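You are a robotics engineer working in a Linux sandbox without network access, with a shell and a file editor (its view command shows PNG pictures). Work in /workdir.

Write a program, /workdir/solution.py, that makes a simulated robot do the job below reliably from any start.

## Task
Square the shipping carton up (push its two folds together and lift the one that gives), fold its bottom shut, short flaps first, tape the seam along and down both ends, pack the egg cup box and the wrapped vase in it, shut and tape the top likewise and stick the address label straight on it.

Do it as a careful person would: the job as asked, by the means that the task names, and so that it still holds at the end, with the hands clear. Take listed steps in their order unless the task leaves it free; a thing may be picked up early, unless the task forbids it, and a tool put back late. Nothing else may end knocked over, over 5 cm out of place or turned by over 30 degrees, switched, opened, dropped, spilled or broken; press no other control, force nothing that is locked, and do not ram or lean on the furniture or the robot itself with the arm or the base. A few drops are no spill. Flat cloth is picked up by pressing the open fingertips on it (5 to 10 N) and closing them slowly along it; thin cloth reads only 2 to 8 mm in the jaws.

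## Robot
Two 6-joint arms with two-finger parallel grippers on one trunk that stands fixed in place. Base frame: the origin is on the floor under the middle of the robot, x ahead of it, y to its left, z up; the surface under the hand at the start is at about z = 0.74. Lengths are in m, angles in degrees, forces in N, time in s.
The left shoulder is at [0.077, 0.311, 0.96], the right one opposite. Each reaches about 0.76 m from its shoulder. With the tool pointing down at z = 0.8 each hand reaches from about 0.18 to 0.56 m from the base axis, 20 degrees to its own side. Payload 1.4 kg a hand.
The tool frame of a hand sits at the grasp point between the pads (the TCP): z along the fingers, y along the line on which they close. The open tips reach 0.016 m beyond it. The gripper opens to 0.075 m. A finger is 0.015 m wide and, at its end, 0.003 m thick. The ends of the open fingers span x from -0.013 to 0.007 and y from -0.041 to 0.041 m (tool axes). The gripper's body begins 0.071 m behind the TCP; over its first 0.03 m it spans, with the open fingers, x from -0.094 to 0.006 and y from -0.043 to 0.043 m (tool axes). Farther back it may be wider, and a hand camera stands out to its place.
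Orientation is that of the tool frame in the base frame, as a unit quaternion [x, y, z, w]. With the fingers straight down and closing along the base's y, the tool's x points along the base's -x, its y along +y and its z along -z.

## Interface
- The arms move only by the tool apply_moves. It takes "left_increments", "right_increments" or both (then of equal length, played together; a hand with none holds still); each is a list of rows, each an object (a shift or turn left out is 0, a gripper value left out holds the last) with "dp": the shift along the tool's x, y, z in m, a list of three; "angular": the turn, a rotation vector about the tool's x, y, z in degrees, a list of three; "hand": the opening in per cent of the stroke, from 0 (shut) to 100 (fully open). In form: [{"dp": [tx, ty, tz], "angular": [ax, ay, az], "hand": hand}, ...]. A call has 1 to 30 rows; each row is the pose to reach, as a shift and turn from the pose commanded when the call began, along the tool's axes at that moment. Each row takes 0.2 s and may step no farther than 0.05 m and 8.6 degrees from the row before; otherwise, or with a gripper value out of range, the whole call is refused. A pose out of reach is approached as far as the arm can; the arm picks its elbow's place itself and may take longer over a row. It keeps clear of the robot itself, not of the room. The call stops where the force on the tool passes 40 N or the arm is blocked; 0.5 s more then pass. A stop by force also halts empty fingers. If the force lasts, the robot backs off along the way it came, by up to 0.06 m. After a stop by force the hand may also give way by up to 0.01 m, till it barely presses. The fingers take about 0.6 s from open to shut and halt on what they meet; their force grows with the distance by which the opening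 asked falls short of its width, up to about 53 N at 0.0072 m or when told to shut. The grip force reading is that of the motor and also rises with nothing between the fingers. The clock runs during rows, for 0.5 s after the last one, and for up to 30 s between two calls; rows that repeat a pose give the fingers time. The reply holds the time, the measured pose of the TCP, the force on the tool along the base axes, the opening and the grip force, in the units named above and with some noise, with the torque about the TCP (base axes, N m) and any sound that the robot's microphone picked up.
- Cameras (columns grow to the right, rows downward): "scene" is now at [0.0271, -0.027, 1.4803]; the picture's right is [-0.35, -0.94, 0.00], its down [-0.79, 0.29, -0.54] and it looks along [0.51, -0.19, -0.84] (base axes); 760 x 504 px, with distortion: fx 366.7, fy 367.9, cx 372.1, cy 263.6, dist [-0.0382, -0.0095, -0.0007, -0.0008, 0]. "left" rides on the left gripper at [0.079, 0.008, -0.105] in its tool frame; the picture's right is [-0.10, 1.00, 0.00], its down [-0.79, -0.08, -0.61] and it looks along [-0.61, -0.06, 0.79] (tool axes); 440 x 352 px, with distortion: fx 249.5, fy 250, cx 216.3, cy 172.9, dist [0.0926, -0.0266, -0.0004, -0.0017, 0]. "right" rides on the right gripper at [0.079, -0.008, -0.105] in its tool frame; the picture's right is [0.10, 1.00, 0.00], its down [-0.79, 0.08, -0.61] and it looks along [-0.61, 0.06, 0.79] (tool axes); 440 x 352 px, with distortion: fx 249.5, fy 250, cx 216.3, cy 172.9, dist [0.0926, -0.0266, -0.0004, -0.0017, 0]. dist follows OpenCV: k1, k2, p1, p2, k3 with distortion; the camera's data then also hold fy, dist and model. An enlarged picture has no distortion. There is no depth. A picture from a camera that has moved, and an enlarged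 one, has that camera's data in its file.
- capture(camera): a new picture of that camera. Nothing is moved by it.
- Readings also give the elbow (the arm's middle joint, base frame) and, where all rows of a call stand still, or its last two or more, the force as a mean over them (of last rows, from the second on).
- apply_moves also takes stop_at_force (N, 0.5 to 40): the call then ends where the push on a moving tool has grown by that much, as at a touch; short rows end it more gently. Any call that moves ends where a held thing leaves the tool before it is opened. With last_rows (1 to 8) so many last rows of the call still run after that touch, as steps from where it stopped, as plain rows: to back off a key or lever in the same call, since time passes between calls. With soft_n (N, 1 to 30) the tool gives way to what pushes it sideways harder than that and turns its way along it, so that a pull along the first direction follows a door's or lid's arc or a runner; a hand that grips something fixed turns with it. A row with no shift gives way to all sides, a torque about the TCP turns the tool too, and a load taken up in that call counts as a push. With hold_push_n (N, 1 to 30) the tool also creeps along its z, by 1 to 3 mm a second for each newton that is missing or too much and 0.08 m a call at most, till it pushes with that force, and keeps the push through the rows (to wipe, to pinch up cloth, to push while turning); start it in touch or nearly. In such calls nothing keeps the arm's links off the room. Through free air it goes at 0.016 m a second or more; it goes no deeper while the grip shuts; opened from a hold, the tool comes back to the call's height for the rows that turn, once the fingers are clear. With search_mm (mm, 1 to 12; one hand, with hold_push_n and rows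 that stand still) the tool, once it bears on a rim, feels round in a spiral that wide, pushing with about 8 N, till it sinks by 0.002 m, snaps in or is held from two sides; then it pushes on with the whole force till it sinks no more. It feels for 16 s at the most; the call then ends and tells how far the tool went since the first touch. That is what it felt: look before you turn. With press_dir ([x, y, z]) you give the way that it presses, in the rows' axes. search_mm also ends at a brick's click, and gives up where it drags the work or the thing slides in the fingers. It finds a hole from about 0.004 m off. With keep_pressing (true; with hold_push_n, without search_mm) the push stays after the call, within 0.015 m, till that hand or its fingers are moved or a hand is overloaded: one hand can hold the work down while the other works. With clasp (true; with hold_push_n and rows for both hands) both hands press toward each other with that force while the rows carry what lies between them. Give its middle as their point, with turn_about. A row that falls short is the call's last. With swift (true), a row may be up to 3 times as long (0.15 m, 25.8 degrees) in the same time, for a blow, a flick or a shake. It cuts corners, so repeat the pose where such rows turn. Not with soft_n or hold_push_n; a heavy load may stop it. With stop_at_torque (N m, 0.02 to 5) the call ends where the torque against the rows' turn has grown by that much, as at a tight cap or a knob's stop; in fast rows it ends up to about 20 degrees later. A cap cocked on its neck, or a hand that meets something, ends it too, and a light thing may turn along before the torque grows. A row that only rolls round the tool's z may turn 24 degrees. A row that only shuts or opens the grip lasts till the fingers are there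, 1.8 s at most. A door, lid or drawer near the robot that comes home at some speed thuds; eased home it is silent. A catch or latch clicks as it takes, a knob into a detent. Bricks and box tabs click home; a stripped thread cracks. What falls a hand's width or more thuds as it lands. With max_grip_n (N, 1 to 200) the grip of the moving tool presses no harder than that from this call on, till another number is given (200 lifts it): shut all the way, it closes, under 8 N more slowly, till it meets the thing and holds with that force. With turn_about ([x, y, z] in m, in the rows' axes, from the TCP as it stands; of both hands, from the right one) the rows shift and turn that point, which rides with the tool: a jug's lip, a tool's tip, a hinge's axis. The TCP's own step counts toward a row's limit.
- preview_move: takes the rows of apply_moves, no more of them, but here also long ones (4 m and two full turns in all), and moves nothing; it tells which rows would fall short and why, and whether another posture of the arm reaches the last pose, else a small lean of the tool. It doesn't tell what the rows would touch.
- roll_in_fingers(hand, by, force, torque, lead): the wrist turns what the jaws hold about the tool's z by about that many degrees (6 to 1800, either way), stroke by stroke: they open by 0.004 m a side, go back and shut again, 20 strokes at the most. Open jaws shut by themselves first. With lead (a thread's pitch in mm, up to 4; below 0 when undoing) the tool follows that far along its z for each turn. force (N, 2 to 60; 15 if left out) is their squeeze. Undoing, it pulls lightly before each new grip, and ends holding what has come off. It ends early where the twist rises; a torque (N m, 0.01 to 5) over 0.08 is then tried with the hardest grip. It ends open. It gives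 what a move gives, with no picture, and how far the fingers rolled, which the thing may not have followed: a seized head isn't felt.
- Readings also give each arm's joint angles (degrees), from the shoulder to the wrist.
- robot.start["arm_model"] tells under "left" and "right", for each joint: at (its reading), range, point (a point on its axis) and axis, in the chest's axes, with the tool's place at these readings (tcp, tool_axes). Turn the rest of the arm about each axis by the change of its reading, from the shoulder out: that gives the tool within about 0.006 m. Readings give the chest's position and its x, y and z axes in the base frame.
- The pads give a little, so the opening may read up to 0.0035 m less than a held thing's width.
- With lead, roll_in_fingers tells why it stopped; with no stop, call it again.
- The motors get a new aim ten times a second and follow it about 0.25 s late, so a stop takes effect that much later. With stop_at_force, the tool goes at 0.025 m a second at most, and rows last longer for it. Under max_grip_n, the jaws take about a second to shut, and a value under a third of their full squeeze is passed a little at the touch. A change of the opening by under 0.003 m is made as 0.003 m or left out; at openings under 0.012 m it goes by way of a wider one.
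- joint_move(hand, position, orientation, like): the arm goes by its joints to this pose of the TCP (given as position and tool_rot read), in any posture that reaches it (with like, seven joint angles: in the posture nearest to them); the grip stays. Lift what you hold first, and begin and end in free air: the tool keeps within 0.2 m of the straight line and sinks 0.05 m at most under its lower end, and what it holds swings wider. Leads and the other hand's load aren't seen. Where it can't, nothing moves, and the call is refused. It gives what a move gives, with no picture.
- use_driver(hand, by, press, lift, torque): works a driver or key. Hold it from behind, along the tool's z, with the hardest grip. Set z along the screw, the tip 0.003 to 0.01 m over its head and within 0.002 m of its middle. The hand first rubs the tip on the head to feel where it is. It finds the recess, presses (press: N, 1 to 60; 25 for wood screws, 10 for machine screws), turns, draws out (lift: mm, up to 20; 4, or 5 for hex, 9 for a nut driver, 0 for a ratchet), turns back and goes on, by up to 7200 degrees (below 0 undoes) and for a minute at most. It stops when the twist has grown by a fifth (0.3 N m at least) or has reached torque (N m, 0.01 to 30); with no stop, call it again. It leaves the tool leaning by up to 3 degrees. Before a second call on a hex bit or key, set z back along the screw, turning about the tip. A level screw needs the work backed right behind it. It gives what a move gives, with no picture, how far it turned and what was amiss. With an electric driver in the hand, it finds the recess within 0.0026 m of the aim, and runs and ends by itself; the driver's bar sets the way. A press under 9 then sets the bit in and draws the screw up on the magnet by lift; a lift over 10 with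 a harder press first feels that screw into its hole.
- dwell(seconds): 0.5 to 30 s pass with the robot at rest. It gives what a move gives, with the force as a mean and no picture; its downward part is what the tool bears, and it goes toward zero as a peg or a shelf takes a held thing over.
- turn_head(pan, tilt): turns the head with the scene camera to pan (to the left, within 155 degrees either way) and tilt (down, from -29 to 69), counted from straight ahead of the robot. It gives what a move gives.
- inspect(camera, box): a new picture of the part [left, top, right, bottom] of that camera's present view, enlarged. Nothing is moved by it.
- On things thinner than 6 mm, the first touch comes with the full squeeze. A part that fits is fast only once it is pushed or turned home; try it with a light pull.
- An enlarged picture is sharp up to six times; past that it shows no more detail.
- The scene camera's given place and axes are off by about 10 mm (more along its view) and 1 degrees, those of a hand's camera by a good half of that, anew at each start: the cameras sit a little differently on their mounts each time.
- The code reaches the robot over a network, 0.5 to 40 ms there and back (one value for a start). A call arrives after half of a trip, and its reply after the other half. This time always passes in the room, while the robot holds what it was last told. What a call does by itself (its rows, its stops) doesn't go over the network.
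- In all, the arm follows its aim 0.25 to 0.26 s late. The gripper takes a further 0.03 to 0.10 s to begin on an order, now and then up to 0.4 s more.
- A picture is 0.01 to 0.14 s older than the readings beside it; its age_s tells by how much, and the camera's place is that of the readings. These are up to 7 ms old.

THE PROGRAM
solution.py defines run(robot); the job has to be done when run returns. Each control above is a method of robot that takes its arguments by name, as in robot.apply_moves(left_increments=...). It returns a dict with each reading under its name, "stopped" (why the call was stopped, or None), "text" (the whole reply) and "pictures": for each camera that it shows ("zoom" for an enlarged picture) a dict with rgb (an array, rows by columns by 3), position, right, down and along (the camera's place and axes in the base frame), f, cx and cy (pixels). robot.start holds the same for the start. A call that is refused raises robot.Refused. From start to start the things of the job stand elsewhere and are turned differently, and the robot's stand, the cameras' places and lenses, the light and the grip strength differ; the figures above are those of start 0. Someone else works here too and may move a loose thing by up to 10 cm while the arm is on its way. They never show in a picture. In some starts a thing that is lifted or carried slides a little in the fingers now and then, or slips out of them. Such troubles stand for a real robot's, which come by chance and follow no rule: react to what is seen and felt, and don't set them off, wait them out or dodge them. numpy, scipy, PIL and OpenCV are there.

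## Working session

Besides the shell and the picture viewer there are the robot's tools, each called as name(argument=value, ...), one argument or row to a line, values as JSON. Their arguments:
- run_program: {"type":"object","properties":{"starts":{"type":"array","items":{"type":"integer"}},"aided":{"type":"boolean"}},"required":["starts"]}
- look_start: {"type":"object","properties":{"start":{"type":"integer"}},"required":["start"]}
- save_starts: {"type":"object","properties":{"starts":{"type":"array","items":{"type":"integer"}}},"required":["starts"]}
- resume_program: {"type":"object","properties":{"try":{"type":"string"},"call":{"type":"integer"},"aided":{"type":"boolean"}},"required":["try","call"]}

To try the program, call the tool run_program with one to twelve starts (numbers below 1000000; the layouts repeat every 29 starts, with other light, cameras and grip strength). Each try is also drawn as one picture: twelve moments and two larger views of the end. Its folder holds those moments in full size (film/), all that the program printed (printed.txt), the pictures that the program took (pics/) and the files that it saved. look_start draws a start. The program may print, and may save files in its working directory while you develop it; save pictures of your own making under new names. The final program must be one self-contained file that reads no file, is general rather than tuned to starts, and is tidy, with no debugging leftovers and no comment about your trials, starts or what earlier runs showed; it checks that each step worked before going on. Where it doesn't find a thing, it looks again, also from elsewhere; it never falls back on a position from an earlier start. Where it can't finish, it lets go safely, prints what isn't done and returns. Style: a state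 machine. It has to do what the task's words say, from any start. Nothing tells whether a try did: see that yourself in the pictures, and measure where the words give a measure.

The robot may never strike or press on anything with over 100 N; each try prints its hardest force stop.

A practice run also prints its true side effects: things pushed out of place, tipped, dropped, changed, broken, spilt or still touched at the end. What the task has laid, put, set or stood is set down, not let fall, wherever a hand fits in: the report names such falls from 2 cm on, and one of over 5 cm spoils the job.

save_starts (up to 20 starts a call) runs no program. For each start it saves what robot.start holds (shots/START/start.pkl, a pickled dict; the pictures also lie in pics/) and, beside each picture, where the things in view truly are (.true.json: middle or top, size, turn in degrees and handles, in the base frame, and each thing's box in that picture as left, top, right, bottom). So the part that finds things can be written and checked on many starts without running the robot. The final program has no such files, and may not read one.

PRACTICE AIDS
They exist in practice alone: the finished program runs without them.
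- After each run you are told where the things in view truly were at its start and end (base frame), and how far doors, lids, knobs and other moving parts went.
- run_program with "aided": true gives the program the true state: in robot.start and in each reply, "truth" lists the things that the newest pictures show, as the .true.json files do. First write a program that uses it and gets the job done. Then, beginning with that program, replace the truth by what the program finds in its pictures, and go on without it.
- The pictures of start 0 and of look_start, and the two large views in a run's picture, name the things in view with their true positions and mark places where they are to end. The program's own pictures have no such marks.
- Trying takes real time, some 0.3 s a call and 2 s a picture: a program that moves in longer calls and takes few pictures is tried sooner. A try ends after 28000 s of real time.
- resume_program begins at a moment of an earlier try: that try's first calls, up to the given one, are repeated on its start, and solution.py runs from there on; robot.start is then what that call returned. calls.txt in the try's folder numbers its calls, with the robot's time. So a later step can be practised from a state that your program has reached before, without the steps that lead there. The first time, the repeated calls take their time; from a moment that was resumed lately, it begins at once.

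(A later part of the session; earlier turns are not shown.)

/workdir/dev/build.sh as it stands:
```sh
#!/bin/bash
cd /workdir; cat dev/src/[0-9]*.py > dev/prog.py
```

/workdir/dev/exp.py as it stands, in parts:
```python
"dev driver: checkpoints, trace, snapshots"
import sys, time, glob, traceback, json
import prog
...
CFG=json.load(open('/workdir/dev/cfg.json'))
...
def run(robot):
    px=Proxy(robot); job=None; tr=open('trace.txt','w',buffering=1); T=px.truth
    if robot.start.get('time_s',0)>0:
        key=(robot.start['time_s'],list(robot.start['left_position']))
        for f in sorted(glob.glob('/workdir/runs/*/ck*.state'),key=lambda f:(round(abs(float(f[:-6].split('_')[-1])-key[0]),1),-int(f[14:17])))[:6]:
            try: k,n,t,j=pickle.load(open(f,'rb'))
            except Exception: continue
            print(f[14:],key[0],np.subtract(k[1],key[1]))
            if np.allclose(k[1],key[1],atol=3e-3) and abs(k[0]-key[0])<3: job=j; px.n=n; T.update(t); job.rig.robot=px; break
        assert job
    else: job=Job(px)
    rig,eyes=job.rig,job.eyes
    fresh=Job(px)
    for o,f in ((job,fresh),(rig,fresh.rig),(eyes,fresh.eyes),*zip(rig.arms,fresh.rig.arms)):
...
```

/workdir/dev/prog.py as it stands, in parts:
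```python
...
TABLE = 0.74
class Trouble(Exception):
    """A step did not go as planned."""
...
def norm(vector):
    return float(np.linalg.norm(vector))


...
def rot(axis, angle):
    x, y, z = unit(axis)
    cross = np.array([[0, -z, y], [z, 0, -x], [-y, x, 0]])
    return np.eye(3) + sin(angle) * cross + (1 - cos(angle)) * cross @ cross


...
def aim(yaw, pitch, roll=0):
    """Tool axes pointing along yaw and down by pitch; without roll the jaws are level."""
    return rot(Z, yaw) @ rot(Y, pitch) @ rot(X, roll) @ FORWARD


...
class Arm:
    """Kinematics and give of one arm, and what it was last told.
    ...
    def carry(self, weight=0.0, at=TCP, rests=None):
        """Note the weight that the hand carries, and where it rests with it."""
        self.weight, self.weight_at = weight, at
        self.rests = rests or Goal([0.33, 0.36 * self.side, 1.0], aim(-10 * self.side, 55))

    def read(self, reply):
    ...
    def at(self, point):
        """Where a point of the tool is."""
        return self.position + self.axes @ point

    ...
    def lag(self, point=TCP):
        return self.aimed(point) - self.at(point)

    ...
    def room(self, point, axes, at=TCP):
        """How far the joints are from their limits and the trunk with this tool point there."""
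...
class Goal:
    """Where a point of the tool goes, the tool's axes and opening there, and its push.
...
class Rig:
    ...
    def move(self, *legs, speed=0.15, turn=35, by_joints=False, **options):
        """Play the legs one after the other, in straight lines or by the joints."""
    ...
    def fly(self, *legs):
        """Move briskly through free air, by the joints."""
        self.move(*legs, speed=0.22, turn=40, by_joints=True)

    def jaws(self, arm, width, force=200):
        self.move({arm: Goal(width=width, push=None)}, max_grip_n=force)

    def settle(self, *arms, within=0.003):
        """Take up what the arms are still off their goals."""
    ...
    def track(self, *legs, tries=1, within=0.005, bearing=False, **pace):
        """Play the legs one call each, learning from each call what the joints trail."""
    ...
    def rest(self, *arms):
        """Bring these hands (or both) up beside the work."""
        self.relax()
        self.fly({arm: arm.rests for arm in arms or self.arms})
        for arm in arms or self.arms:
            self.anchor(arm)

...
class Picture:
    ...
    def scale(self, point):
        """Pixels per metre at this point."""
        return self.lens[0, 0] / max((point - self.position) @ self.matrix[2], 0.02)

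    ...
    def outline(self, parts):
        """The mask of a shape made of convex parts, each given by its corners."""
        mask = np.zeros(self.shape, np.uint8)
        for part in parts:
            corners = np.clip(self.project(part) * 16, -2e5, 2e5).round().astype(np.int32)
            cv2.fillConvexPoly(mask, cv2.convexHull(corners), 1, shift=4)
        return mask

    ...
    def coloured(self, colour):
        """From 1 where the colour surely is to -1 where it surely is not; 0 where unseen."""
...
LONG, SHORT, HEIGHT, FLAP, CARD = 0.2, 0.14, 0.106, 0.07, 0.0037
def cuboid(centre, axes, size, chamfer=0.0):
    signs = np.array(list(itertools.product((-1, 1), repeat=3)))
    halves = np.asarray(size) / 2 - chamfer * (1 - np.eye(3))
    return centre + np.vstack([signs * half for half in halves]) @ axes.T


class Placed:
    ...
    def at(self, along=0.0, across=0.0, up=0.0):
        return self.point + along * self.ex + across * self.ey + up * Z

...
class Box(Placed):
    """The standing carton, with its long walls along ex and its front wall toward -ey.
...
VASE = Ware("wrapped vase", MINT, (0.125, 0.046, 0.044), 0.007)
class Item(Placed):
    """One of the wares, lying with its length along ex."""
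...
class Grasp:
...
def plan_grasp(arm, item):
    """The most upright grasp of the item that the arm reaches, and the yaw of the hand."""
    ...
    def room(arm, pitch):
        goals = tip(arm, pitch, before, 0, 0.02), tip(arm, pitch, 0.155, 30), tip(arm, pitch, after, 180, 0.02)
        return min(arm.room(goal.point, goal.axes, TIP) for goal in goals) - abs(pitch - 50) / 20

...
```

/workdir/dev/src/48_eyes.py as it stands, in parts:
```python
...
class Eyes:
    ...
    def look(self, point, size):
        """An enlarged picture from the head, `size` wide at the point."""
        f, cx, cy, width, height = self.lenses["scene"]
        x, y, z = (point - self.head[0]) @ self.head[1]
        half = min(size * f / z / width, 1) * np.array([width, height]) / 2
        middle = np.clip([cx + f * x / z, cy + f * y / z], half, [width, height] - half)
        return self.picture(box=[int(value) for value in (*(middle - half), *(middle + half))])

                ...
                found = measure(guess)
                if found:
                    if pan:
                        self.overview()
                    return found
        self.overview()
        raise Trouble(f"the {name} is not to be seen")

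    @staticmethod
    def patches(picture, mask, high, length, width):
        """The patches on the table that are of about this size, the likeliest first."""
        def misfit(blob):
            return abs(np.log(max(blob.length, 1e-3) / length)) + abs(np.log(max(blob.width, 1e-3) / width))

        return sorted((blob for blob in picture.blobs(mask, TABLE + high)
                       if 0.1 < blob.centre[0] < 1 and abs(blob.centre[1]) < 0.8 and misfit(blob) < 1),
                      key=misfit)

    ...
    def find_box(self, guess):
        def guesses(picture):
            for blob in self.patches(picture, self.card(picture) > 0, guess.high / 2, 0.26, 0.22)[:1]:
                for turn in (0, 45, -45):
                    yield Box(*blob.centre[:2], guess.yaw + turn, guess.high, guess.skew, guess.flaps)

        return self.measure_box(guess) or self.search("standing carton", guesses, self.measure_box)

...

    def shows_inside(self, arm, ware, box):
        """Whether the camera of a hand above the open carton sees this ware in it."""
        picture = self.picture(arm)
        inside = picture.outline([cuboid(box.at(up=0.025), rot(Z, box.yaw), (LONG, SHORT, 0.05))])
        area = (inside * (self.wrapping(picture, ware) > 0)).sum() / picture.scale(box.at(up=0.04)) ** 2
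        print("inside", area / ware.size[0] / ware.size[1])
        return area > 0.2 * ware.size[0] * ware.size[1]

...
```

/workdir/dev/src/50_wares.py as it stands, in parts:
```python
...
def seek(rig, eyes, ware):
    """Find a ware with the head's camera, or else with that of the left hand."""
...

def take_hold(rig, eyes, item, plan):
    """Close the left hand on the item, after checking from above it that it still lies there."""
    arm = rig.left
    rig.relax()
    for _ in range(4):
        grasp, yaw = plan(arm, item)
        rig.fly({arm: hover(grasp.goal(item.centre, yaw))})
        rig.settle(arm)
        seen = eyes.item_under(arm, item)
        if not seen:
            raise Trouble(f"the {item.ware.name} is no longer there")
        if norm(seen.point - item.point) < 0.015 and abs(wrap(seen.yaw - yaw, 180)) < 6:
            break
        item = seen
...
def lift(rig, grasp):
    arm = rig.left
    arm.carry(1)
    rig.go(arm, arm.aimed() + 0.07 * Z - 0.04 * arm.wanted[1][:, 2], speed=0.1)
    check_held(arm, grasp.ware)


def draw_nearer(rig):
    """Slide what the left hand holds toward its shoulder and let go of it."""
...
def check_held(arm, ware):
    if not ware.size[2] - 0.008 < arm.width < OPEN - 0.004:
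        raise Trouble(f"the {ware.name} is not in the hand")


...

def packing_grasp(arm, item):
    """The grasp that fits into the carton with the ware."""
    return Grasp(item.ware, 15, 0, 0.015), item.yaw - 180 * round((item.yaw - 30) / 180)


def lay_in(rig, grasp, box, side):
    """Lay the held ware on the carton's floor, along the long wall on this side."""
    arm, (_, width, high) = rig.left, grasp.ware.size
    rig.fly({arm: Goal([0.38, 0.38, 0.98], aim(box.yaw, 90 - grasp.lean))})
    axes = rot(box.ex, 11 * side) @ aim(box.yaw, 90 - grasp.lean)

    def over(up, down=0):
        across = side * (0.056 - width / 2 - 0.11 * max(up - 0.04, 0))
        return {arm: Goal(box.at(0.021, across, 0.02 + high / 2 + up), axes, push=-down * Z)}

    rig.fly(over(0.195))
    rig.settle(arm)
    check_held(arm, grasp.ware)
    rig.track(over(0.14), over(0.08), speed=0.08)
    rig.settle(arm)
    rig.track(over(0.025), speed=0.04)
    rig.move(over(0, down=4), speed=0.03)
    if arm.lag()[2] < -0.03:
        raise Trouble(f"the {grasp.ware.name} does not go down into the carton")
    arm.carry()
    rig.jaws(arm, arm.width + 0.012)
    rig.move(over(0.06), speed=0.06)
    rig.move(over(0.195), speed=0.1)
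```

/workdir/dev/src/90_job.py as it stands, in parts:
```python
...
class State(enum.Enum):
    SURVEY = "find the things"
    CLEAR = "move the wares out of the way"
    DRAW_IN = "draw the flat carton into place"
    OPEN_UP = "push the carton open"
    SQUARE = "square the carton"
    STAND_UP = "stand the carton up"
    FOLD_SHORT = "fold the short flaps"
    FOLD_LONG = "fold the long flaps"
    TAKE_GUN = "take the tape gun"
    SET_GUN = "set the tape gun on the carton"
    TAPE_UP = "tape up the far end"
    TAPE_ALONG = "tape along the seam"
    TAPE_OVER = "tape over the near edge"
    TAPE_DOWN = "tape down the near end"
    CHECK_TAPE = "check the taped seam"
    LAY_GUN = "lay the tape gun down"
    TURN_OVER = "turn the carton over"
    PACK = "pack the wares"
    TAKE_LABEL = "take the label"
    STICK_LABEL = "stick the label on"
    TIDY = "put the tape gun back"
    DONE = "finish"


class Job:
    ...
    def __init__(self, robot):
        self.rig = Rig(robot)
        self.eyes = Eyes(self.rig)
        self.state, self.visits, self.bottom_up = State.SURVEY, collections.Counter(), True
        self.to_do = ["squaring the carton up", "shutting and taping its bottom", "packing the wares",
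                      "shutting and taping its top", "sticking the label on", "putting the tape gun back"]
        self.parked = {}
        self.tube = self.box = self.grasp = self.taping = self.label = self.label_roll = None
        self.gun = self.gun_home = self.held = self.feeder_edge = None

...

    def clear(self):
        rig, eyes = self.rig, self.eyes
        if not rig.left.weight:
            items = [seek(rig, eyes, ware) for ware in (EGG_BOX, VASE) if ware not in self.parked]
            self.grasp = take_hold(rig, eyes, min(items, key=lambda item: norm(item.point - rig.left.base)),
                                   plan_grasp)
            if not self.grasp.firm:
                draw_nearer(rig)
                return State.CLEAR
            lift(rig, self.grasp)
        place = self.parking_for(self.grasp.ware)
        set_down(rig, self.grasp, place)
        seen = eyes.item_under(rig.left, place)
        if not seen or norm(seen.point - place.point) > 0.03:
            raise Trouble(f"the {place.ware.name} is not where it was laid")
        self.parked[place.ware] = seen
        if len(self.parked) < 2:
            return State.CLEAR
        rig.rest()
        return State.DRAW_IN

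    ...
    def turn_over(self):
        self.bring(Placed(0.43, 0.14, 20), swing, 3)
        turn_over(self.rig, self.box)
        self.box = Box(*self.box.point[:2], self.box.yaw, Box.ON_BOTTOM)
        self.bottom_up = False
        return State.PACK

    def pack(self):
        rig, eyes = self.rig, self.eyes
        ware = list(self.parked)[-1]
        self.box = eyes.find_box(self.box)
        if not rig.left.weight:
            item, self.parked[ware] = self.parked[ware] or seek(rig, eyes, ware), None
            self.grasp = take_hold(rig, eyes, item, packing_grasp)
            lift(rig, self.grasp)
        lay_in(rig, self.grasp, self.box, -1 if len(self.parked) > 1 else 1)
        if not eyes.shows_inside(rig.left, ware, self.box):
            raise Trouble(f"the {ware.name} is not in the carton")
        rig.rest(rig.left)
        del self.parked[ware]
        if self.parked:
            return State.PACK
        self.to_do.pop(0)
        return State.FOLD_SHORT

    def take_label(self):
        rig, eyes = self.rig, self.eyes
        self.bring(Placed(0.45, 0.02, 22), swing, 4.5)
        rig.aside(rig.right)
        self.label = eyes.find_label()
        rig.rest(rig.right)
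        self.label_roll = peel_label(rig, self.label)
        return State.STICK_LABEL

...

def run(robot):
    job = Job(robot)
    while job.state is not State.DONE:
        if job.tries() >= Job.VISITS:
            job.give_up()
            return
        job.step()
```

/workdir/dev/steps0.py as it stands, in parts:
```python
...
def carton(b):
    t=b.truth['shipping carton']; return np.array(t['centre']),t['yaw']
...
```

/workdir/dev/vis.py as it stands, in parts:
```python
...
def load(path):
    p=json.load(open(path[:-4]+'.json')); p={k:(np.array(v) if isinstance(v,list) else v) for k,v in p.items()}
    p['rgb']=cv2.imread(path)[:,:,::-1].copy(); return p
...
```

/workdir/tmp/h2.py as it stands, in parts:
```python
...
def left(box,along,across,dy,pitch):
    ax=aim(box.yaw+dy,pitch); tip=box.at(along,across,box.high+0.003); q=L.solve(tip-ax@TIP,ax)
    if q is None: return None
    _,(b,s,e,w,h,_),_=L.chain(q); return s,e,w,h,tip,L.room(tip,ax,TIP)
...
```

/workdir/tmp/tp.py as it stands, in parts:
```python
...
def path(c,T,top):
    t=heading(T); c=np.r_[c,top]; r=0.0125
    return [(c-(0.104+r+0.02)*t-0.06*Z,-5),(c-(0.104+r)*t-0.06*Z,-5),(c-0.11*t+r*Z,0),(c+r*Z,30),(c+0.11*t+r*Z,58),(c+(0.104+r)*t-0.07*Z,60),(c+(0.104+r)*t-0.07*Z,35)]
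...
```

View /workdir/tmp/c.png

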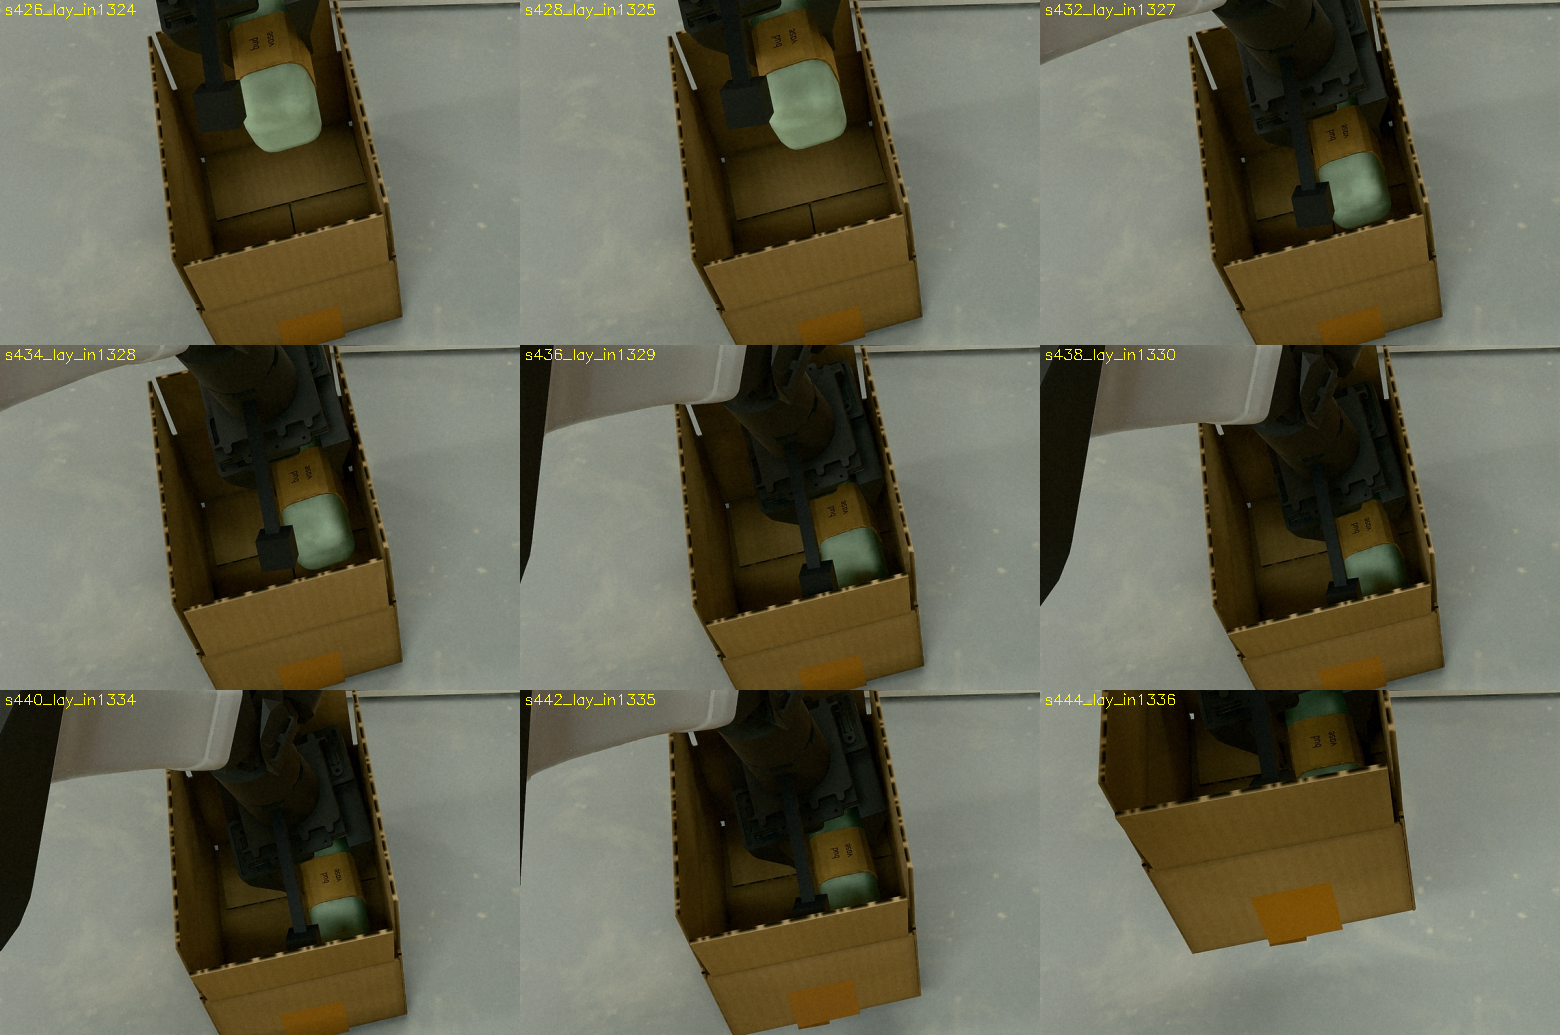

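```bash
cd /workdir; cat > tmp/p1.py <<'E'
import sys; sys.path.insert(0,'dev')
from prog import *
a=Arm('left')
for place in ((0.43,0.14,20),(0.41,0.14,10),(0.45,0.14,25),(0.44,0.14,13)):
  box=Box(*place,0.11)
  for side in (-1,1):
    print(place,side)
    for z in (0.99,0.95,0.9,0.86,0.82,0.78):
        print('  ',z,[ (l,int(a.room(box.at(0.002,side*0.03,z-TABLE),rot(box.ex,11*side)@aim(box.yaw,90-l)))) for l in (-8,-4,0,5,10,15,20)])
for p in ((0.31,0.58,40),(0.42,0.49,40)):
    g,y=plan_grasp(a,Item(VASE,*p)); print(vars(g),y)
E
python3 tmp/p1.py
```

```text
(0.43, 0.14, 20) -1
   0.99 [(-8, -7), (-4, 0), (0, 5), (5, 11), (10, 17), (15, 23), (20, 29)]
   0.95 [(-8, 4), (-4, 10), (0, 15), (5, 21), (10, 27), (15, 32), (20, 38)]
   0.9 [(-8, 16), (-4, 21), (0, 26), (5, 32), (10, 38), (15, 43), (20, 44)]
   0.86 [(-8, 24), (-4, 29), (0, 34), (5, 40), (10, 46), (15, 46), (20, 44)]
   0.82 [(-8, 31), (-4, 37), (0, 42), (5, 48), (10, 47), (15, 46), (20, 44)]
   0.78 [(-8, 38), (-4, 43), (0, 48), (5, 48), (10, 47), (15, 46), (20, 44)]
(0.43, 0.14, 20) 1
   0.99 [(-8, -90), (-4, -22), (0, -14), (5, -7), (10, 0), (15, 5), (20, 10)]
   0.95 [(-8, -13), (-4, -7), (0, -2), (5, 3), (10, 9), (15, 14), (20, 20)]
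   0.9 [(-8, 0), (-4, 4), (0, 9), (5, 14), (10, 20), (15, 25), (20, 31)]
   0.86 [(-8, 7), (-4, 12), (0, 17), (5, 22), (10, 28), (15, 33), (20, 39)]
   0.82 [(-8, 15), (-4, 19), (0, 24), (5, 30), (10, 35), (15, 41), (20, 43)]
   0.78 [(-8, 21), (-4, 26), (0, 31), (5, 37), (10, 42), (15, 45), (20, 43)]
(0.41, 0.14, 10) -1
   0.99 [(-8, -5), (-4, 0), (0, 6), (5, 13), (10, 19), (15, 25), (20, 31)]
   0.95 [(-8, 5), (-4, 10), (0, 16), (5, 22), (10, 28), (15, 34), (20, 40)]
   0.9 [(-8, 16), (-4, 21), (0, 27), (5, 33), (10, 39), (15, 44), (20, 43)]
   0.86 [(-8, 24), (-4, 29), (0, 35), (5, 41), (10, 46), (15, 44), (20, 43)]
   0.82 [(-8, 31), (-4, 37), (0, 42), (5, 47), (10, 46), (15, 44), (20, 43)]
   0.78 [(-8, 38), (-4, 44), (0, 48), (5, 47), (10, 46), (15, 44), (20, 43)]
(0.41, 0.14, 10) 1
   0.99 [(-8, -21), (-4, -14), (0, -8), (5, -1), (10, 4), (15, 10), (20, 16)]
   0.95 [(-8, -8), (-4, -3), (0, 2), (5, 8), (10, 14), (15, 20), (20, 26)]
   0.9 [(-8, 3), (-4, 8), (0, 13), (5, 19), (10, 25), (15, 31), (20, 36)]
   0.86 [(-8, 11), (-4, 16), (0, 21), (5, 27), (10, 33), (15, 39), (20, 42)]
   0.82 [(-8, 18), (-4, 23), (0, 28), (5, 34), (10, 40), (15, 44), (20, 42)]
   0.78 [(-8, 25), (-4, 30), (0, 35), (5, 41), (10, 45), (15, 44), (20, 42)]
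(0.45, 0.14, 25) -1
   0.99 [(-8, -90), (-4, -5), (0, 1), (5, 9), (10, 15), (15, 21), (20, 26)]
   0.95 [(-8, 1), (-4, 7), (0, 13), (5, 19), (10, 25), (15, 30), (20, 35)]
   0.9 [(-8, 14), (-4, 19), (0, 24), (5, 30), (10, 36), (15, 41), (20, 45)]
   0.86 [(-8, 22), (-4, 27), (0, 32), (5, 38), (10, 44), (15, 47), (20, 45)]
   0.82 [(-8, 29), (-4, 35), (0, 40), (5, 46), (10, 48), (15, 47), (20, 45)]
   0.78 [(-8, 36), (-4, 41), (0, 46), (5, 49), (10, 48), (15, 47), (20, 45)]
(0.45, 0.14, 25) 1
   0.99 [(-8, -90), (-4, -90), (0, -90), (5, -14), (10, -6), (15, 0), (20, 6)]
   0.95 [(-8, -25), (-4, -14), (0, -7), (5, -1), (10, 4), (15, 10), (20, 16)]
   0.9 [(-8, -5), (-4, 0), (0, 5), (5, 10), (10, 16), (15, 21), (20, 27)]
   0.86 [(-8, 3), (-4, 8), (0, 13), (5, 18), (10, 24), (15, 29), (20, 35)]
   0.82 [(-8, 11), (-4, 16), (0, 20), (5, 26), (10, 31), (15, 37), (20, 42)]
   0.78 [(-8, 17), (-4, 22), (0, 27), (5, 33), (10, 38), (15, 44), (20, 45)]
(0.44, 0.14, 13) -1
   0.99 [(-8, -90), (-4, -8), (0, 0), (5, 8), (10, 16), (15, 22), (20, 29)]
   0.95 [(-8, -1), (-4, 5), (0, 11), (5, 19), (10, 25), (15, 32), (20, 38)]
   0.9 [(-8, 11), (-4, 17), (0, 23), (5, 30), (10, 36), (15, 42), (20, 45)]
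   0.86 [(-8, 19), (-4, 25), (0, 31), (5, 38), (10, 44), (15, 46), (20, 45)]
   0.82 [(-8, 26), (-4, 32), (0, 38), (5, 45), (10, 47), (15, 46), (20, 45)]
   0.78 [(-8, 33), (-4, 39), (0, 45), (5, 48), (10, 47), (15, 46), (20, 45)]
(0.44, 0.14, 13) 1
   0.99 [(-8, -90), (-4, -90), (0, -19), (5, -8), (10, 0), (15, 6), (20, 13)]
   0.95 [(-8, -20), (-4, -11), (0, -4), (5, 3), (10, 9), (15, 16), (20, 22)]
   0.9 [(-8, -3), (-4, 2), (0, 7), (5, 14), (10, 21), (15, 27), (20, 33)]
   0.86 [(-8, 4), (-4, 10), (0, 16), (5, 22), (10, 29), (15, 35), (20, 41)]
   0.82 [(-8, 12), (-4, 18), (0, 23), (5, 30), (10, 36), (15, 43), (20, 44)]
   0.78 [(-8, 18), (-4, 24), (0, 30), (5, 36), (10, 43), (15, 45), (20, 44)]
{'ware': Ware(name='wrapped vase', colour=Colour(hue=112, hue_range=42, saturation=0.055, value=0.6), size=(0.125, 0.046, 0.044), chamfer=0.007), 'lean': 0, 'tilt': 0, 'along': 0, 'loose': 0.06, 'firm': True} 40
{'ware': Ware(name='wrapped vase', colour=Colour(hue=112, hue_range=42, saturation=0.055, value=0.6), size=(0.125, 0.046, 0.044), chamfer=0.007), 'lean': 0, 'tilt': 0, 'along': 0, 'loose': 0.06, 'firm': True} 40
```

```bash
cd /workdir; cat dev/src/40_vision.py; cat dev/ed.py
```

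```text
# -------------------------------------------------------------------------------------- vision

Colour = collections.namedtuple("Colour", "hue hue_range saturation value")
BROWN = Colour(34, 13, 0.25, 0.1)
PINK = Colour(352, 14, 0.2, 0.5)
MINT = Colour(112, 42, 0.055, 0.6)
RED = Colour(0, 16, 0.4, 0.3)

Fit = collections.namedtuple("Fit", "values fill spill")
Blob = collections.namedtuple("Blob", "centre yaw length width")


def ramp(values):
    return np.clip(values, -1, 1).astype(np.float32)


def disc(radius):
    return cv2.getStructuringElement(cv2.MORPH_ELLIPSE, (2 * int(radius) + 1,) * 2)


def table_grey(rgb):
    """The colour of the bare table in a picture that mostly shows it."""
    pixels = cv2.blur(rgb, (5, 5)).reshape(-1, 3).astype(float)
    high, low = pixels.max(1), pixels.min(1)
    return np.median(pixels[(high - low < 0.2 * high) & (high > 75) & (high < 215)], axis=0)


class Picture:
    """An undistorted picture with the place of its camera, in colours relative to the table's."""

    def __init__(self, shot, grey, arm=None):
        self.shape, self.arm, self.reading = shot["rgb"].shape[:2], arm, arm and arm.reading
        self.lens = np.array([[shot["f"], 0, shot["cx"]], [0, shot["f"], shot["cy"]], [0, 0, 1]])
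        self.given = shot["position"], np.column_stack([shot[name] for name in ("right", "down", "along")])
        self.place(np.zeros(6))
        smooth = cv2.GaussianBlur((shot["rgb"] / grey).astype(np.float32), (0, 0), 0.9)
        self.hue, self.saturation, self.value = cv2.split(cv2.cvtColor(smooth, cv2.COLOR_RGB2HSV))
        self.hidden = np.zeros(self.shape, bool)
        if arm:
            self.hidden = cv2.dilate(((self.black() > 0) & (self.value < 0.45)).astype(np.uint8), disc(2)) > 0

    def place(self, mount):
        """Correct the camera's given pose by its arm's errors and by a shift and turn on its mount."""
        position, axes = self.given
        if self.arm:
            true_position, true_axes = self.arm.true_pose(self.reading)
            turn = true_axes @ self.arm.read_pose(self.reading[1])[1].T
            position, axes = true_position + turn @ (position - self.reading[0]), turn @ axes
        self.position = position + axes @ mount[:3]
        self.matrix = self.lens @ (axes @ turned(mount[3:])).T

    def project(self, points):
        pixels = (np.asarray(points) - self.position) @ self.matrix.T
        return pixels[..., :2] / np.maximum(pixels[..., 2:], 0.02)

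    def on_plane(self, pixels, z):
        rays = np.insert(np.asarray(pixels, float), 2, 1, axis=-1) @ np.linalg.inv(self.matrix).T
        return self.position + rays * (z - self.position[2]) / np.minimum(rays[..., 2:], -1e-3)

    def scale(self, point):
        """Pixels per metre at this point."""
        return self.lens[0, 0] / max((point - self.position) @ self.matrix[2], 0.02)

    def sample(self, image, points):
        pixels = self.project(points).astype(np.float32).reshape(1, -1, 2)
        values = cv2.remap(image, pixels, None, cv2.INTER_LINEAR)
        return values.reshape(np.shape(points)[:-1])

    def outline(self, parts):
        """The mask of a shape made of convex parts, each given by its corners."""
        mask = np.zeros(self.shape, np.uint8)
        for part in parts:
            corners = np.clip(self.project(part) * 16, -2e5, 2e5).round().astype(np.int32)
            cv2.fillConvexPoly(mask, cv2.convexHull(corners), 1, shift=4)
        return mask

    def hide(self, links):
        """Mark what these rods (end, end, radius) stand before."""
        mask = np.zeros(self.shape, np.uint8)
        for start, end, radius in links:
            for point in np.linspace(start, end, 12):
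                if (point - self.position) @ self.matrix[2] > 0.1:
                    cv2.circle(mask, self.project(point).astype(int), int(radius * self.scale(point)), 1, -1)
        self.hidden |= mask > 0

    def borrow(self, matrix, mask):
        """A mask from another picture taken at the same place, as it lies in this one."""
        mapping = self.matrix @ np.linalg.inv(matrix)
        return cv2.warpPerspective(mask.astype(np.uint8), mapping, self.shape[::-1]) > 0

    def coloured(self, colour):
        """From 1 where the colour surely is to -1 where it surely is not; 0 where unseen."""
        off = np.abs(wrap(self.hue - colour.hue))
        score = ramp(np.minimum.reduce([3 - 3 * off / colour.hue_range,
                                        2 * self.saturation / colour.saturation - 2,
                                        5 * self.value / colour.value - 5]))
        score[self.black() > 0] = -0.3
        score[self.hidden] = 0
        return score

    def black(self):
        return ramp(np.minimum((0.62 - self.value) / 0.1, (0.12 - self.saturation * self.value) / 0.04))

    def white(self):
        score = ramp(np.minimum((self.value - 1.24) / 0.1, (0.2 - self.saturation) / 0.08))
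        score[self.hidden] = 0
        return score

    def blobs(self, mask, z):
        """The patches of a mask as rectangles on the level z."""
        outlines, _ = cv2.findContours(mask.astype(np.uint8), cv2.RETR_EXTERNAL, cv2.CHAIN_APPROX_NONE)
        for outline in (outline for outline in outlines if len(outline) > 20):
            points = self.on_plane(outline[:, 0], z)[:, :2].astype(np.float32)
            centre, sides, yaw = cv2.minAreaRect(points)
            yield Blob(at_height(centre, z), yaw + 90 * (sides[1] > sides[0]), max(sides), min(sides))

    def fit(self, score, shape, start, spread, prior=20):
        """The values for which shape(*values) best covers the score map.

        A value that is one spread from its start costs as much as `prior` square millimetres
        of mismatch.  Also tells how well the shape is filled and how much colour lies round it.
        """
        start, spread = np.asarray(start, float), np.asarray(spread, float)
        scale = self.scale(np.vstack(shape(*start)).mean(0)) / 1000

        def cost(steps):
            covered = self.outline(shape(*(start + steps * spread)))
            return prior * steps @ steps - np.vdot(score, covered.astype(np.float32)) / scale ** 2

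        steps = np.zeros(len(start))
        for size in (1.0, -0.4, 0.15):
            simplex = steps + size * np.vstack([np.zeros(len(start)), np.eye(len(start))])
            steps = minimize(cost, steps, method="Nelder-Mead", options={
                "initial_simplex": simplex, "xatol": 0.02, "fatol": 3, "maxfev": 70 * len(start)}).x
        values = start + steps * spread
        inside = self.outline(shape(*values))
        around = cv2.dilate(inside, disc(12 * scale + 2)) > cv2.dilate(inside, disc(3 * scale + 1))
        seen = score != 0
        return Fit(values, *((score[part] > 0).sum() / max((seen & part).sum(), 0.3 * part.sum(), 1)
                             for part in (inside > 0, around)))


def finger_offset(picture, arm):
    """By how many pixels the shut fingertips lie off their read place, or None if not seen."""
    def wedge(margin):
        return [[arm.at([x, y, z]) for z, xs, half in ((0.016 + margin, (-0.0035, 0.003), 0.003),
                                                       (-0.006, (-0.019, 0.004), 0.008))
                 for x in (xs[0] - margin, xs[1] + margin) for y in (-half - margin, half + margin)]]

    finger, surround = picture.outline(wedge(0)), picture.outline(wedge(0.005))
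    behind = picture.outline([[arm.at([x, y, z]) for x in (-0.03, 0.012) for y in (-0.015, 0.015)
                               for z in (-0.006, -0.02)]])
    rim = surround * (1 - finger) * (1 - behind)
    left, top, width, height = cv2.boundingRect(surround)
    if not rim.any():
        return None
    pattern = (finger / finger.sum() - rim / rim.sum())[top:top + height, left:left + width]
    match = cv2.matchTemplate(picture.black(), pattern.astype(np.float32), cv2.TM_CCORR)
    near = cv2.circle(np.zeros(match.shape, np.uint8), (left, top),
                      int((0.02 if picture.arm else 0.05) * picture.scale(arm.at(TIP))), 1, -1)
    _, best, _, place = cv2.minMaxLoc(match, near)
    return np.subtract(place, (left, top)) if best > 1.3 else None


def sub(f,a,b,n=1):
    import glob
    p=glob.glob('/workdir/dev/src/'+f+'*')[0]; s=open(p).read(); assert s.count(a)==n,(f,a,s.count(a))
    open(p,'w').write(s.replace(a,b))
```

```bash
cd /workdir; python3 - <<'E'
import sys; sys.path.insert(0,'dev'); from ed import sub
s=open('dev/src/50_wares.py').read()
i=s.index('def packing_grasp')
s=s[:i]+'''def lay_in(rig, grasp, box, side):
    """Lay the held ware on the carton's floor, along the long wall on this side.

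    The hand comes upright on the way down: only so does it fit between the short flaps.
    """
    arm, (_, width, high) = rig.left, grasp.ware.size

    def over(up, forward=0):
        part = np.clip((0.2 - up) / 0.12, 0, 1)
        across = side * part * (0.056 - width / 2 - 0.11 * max(up - 0.04, 0))
        return {arm: Goal(box.at(0, across, 0.019 + high / 2 + up),
                          rot(box.ex, 11 * side * part) @ aim(box.yaw, 74 + 18 * part + forward))}

    rig.fly({arm: Goal([0.38, 0.38, 1.0], aim(box.yaw, 74))}, over(0.215))
    rig.settle(arm)
    check_held(arm, grasp.ware)
    for up in (0.14, 0.08, 0.05, 0.025, 0):
        rig.track(over(up), speed=0.08 if up > 0.06 else 0.04)
        if arm.lag()[2] < -0.012:
            break
    if arm.position[2] > TABLE + 0.1:
        raise Trouble(f"the {grasp.ware.name} does not go down into the carton")
    arm.carry()
    rig.jaws(arm, arm.width + 0.011)
    for forward in (0, 5, 8):
        rig.move(over(0.05, forward), speed=0.05)
        if arm.lag()[2] < 0.009:
            break
        rig.move(over(up, forward), speed=0.05)
    rig.move(over(0.08), over(0.14), over(0.19), speed=0.1)


'''
open('dev/src/50_wares.py','w').write(s)
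sub('50','def take_hold(rig, eyes, item, plan):','def take_hold(rig, eyes, item):')
sub('50','grasp, yaw = plan(arm, item)','grasp, yaw = plan_grasp(arm, item)')
s=open('dev/src/48_eyes.py').read()
i=s.index('    def shows_inside'); j=s.index('    @staticmethod\n    def paper')
s=s[:i]+'''    def shows_inside(self, ware, box):
        """Whether this ware is seen in the shade of the open carton."""
        picture = self.look(box.at(up=0.08), 0.4)
        mouth = picture.outline([cuboid(box.at(up=box.high + FLAP), rot(Z, box.yaw), (LONG, SHORT, 0))])
        shaded = picture.coloured(ware.colour._replace(value=0.25)) > 0
        area = (mouth * shaded).sum() / picture.scale(box.at(up=0.05)) ** 2
        print("inside", ware.name, area / ware.size[0] / ware.size[1])
        return area > 0.1 * ware.size[0] * ware.size[1]

'''+s[j:]
open('dev/src/48_eyes.py','w').write(s)
sub('90','''            self.grasp = take_hold(rig, eyes, min(items, key=lambda item: norm(item.point - rig.left.base)),
                                   plan_grasp)
            if not self.grasp.firm:
                draw_nearer(rig)
                return State.CLEAR
            lift(rig, self.grasp)
''','''            if not self.pick_up(min(items, key=lambda item: norm(item.point - rig.left.base))):
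                return State.CLEAR
''')
sub('90','''    def clear(self):
''','''    def pick_up(self, item):
        """Lift the item; if it lies too awkwardly for that, only slide it nearer and say no."""
        self.grasp = take_hold(self.rig, self.eyes, item)
        if self.grasp.firm:
            lift(self.rig, self.grasp)
        else:
            draw_nearer(self.rig)
        return self.grasp.firm

    def clear(self):
''')
s=open('dev/src/90_job.py').read()
i=s.index('    def pack(self):'); j=s.index('    def take_label')
s=s[:i]+'''    def fetch(self):
        rig, eyes = self.rig, self.eyes
        rig.rest(rig.left)
        self.box = eyes.find_box(self.box)
        self.unpacked = [ware for ware in self.parked if not eyes.shows_inside(ware, self.box)]
        if not self.unpacked:
            self.to_do.pop(0)
            return State.FOLD_SHORT
        ware = self.unpacked[-1]
        item, self.parked[ware] = self.parked[ware] or seek(rig, eyes, ware), None
        return State.PACK if self.pick_up(item) else State.FETCH

    def pack(self):
        if self.rig.left.weight:
            self.box = self.eyes.find_box(self.box)
            lay_in(self.rig, self.grasp, self.box, -1 if len(self.unpacked) > 1 else 1)
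        return State.FETCH

'''+s[j:]
s=s.replace('''        self.bottom_up = False
        return State.PACK''','''        self.bottom_up = False
        return State.FETCH''').replace('''    PACK = "pack the wares"''','''    FETCH = "pick up a ware"
    PACK = "pack a ware"''').replace("self.parked = {}\n","self.parked, self.unpacked = {}, []\n")
open('dev/src/90_job.py','w').write(s)
E
sh dev/build.sh; sed -i 's/^import sys, time/import sys, time/' dev/exp.py; python3 - <<'E'
s=open('/workdir/dev/exp.py').read()
s=s.replace("try: k,n,t,j=pickle.load(open(f,'rb'))","try: k,n,t,j=Loose(open(f,'rb')).load()")
s=s.replace("def run(robot):","class Loose(pickle.Unpickler):\n    def find_class(self,m,n):\n        if n=='State': return lambda v:State(v) if v in [s.value for s in State] else State[CFG.get('was',{}).get(v,'FETCH')]\n        return super().find_class(m,n)\ndef run(robot):",1)
open('/workdir/dev/exp.py','w').write(s)
E
echo '{"snap":{"lay_in":[[0.44,0.14,0.85],0.4,"wrapped vase","egg cup box"]},"visits":4,"film":1,"away":0,"stop":"FOLD_LONG2"}' > dev/cfg.json; grep -n "pickle" dev/harness.py | head -3
```

```text
1:import re, pickle, json, numpy as np, cv2, os, glob
20:            pickle.dump((name,s.n,k),s.log); s.log.flush()
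30:        try: name,n,r=pickle.load(f)
```

resume_program(
  try="113_start0",
  call=411,
  aided=true,
)

```text
start 0: the program ran to its end; ended at 701 s after 117 calls; force stops 0; side effects: none; picture: runs/115_start0/film.png
truly, at the start (base frame, m): shipping carton middle [0.418, -0.008, 0.742], turned -100.0 degrees; egg cup box middle [0.435, 0.176, 0.763], turned -57.0 degrees; shipping carton inside top [0.372, 0.001, 0.813], turned -100.0 degrees; wrapped vase middle [0.605, 0.137, 0.762], turned 7.0 degrees; address label middle [0.317, -0.351, 0.815], turned -76.0 degrees; shipping carton back bottom flap middle [0.305, -0.129, 0.751], turned to 0.0 degrees (shut 90.0, open 0.0); shipping carton back wall middle [0.393, -0.146, 0.751], turned to 178.0 degrees (shut 90.0, open 0.0); shipping carton front bottom flap middle [0.331, 0.008, 0.742], turned to 0.0 degrees (shut 90.0, open 0.0); shipping carton left bottom flap middle [0.34, 0.037, 0.748], turned to 0.0 degrees (shut 90.0, open 0.0); shipping carton back top flap middle [0.48, -0.162, 0.751], turned to 0.0 degrees (shut 90.0, open 0.0); label feeder middle [0.342, -0.344, 0.777], turned -76.0 degrees; shipping carton left wall middle [0.424, 0.022, 0.748], turned to 2.0 degrees (shut 90.0, open 0.0); shipping carton front top flap middle [0.506, -0.024, 0.742], turned to 0.0 degrees (shut 90.0, open 0.0); shipping carton left top flap middle [0.507, 0.006, 0.748], turned to 0.0 degrees (shut 90.0, open 0.0); red tape gun middle [0.593, -0.413, 0.769], turned 114.0 degrees
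truly, at the end (base frame, m): shipping carton middle [0.346, 0.004, 0.795], turned 92.0 degrees; egg cup box middle [0.446, 0.007, 0.77], turned -89.0 degrees; wrapped vase middle [0.374, 0.004, 0.769], turned -89.0 degrees; address label middle [0.317, -0.351, 0.815], turned -76.0 degrees; label feeder middle [0.342, -0.344, 0.777], turned -76.0 degrees; red tape gun middle [0.563, -0.402, 0.769], turned 109.0 degrees; shipping carton right top flap middle [0.417, 0.076, 0.849], turned to 82.8 degrees (shut 90.0, open 0.0); shipping carton right wall middle [0.414, 0.111, 0.795], turned to 87.2 degrees (shut 90.0, open 0.0); shipping carton left top flap middle [0.418, -0.057, 0.849], turned to 81.4 degrees (shut 90.0, open 0.0); shipping carton left wall middle [0.421, -0.092, 0.795], turned to 87.2 degrees (shut 90.0, open 0.0); shipping carton front top flap middle [0.346, 0.004, 0.884], turned to -0.3 degrees (shut 90.0, open 0.0); shipping carton right bottom flap middle [0.417, 0.076, 0.745], turned to 89.7 degrees (shut 90.0, open 0.0); shipping carton back top flap middle [0.489, 0.015, 0.884], turned to 0.3 degrees (shut 90.0, open 0.0); shipping carton back wall middle [0.489, 0.015, 0.795], turned to 92.8 degrees (shut 90.0, open 0.0)
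truly, parts that move: shipping carton back bottom flap turns from 90 (shut) to 0 (open) degrees: 0 at the start, 0 to 90.2 on the way, 90 at the end; shipping carton back wall turns from 90 (shut) to 0 (open) degrees: 178 at the start, 92.8 to 178 on the way, 92.8 at the end; shipping carton front bottom flap turns from 90 (shut) to 0 (open) degrees: 0 at the start, 0 to 90.1 on the way, 90 at the end; shipping carton left bottom flap turns from 90 (shut) to 0 (open) degrees: 0 at the start, 0 to 89.9 on the way, 89.7 at the end; shipping carton back top flap turns from 90 (shut) to 0 (open) degrees: 0 at the start, 0 to 0.8 on the way, 0.3 at the end; shipping carton left wall turns from 90 (shut) to 0 (open) degrees: 2 at the start, 2 to 87.2 on the way, 87.2 at the end; shipping carton front top flap turns from 90 (shut) to 0 (open) degrees: 0 at the start, -0.3 to 0.7 on the way, -0.3 at the end; shipping carton left top flap turns from 90 (shut) to 0 (open) degrees: 0 at the start, -1.6 to 134.9 on the way, 81.4 at the end
113_start0/ck411_PACK2_571.6.state 571.5 [ 0.    -0.001  0.   ]
inside egg cup box 0.0
inside wrapped vase 0.0
inside egg cup box 0.0
inside wrapped vase 0.2347331064987594
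inside egg cup box 0.6921185922699147
inside wrapped vase 0.21516826314688015
 FETCH2@411 PACK2@426 FETCH2@451 PACK2@464 FETCH2@487 FOLD_SHORT2@493 -> FOLD_LONG 528 266s bb=90 fb=90 lb=89 lt=81 lw=87 rb=89 rt=82 front [0.346, 0.004, 0.795] 92/90
```

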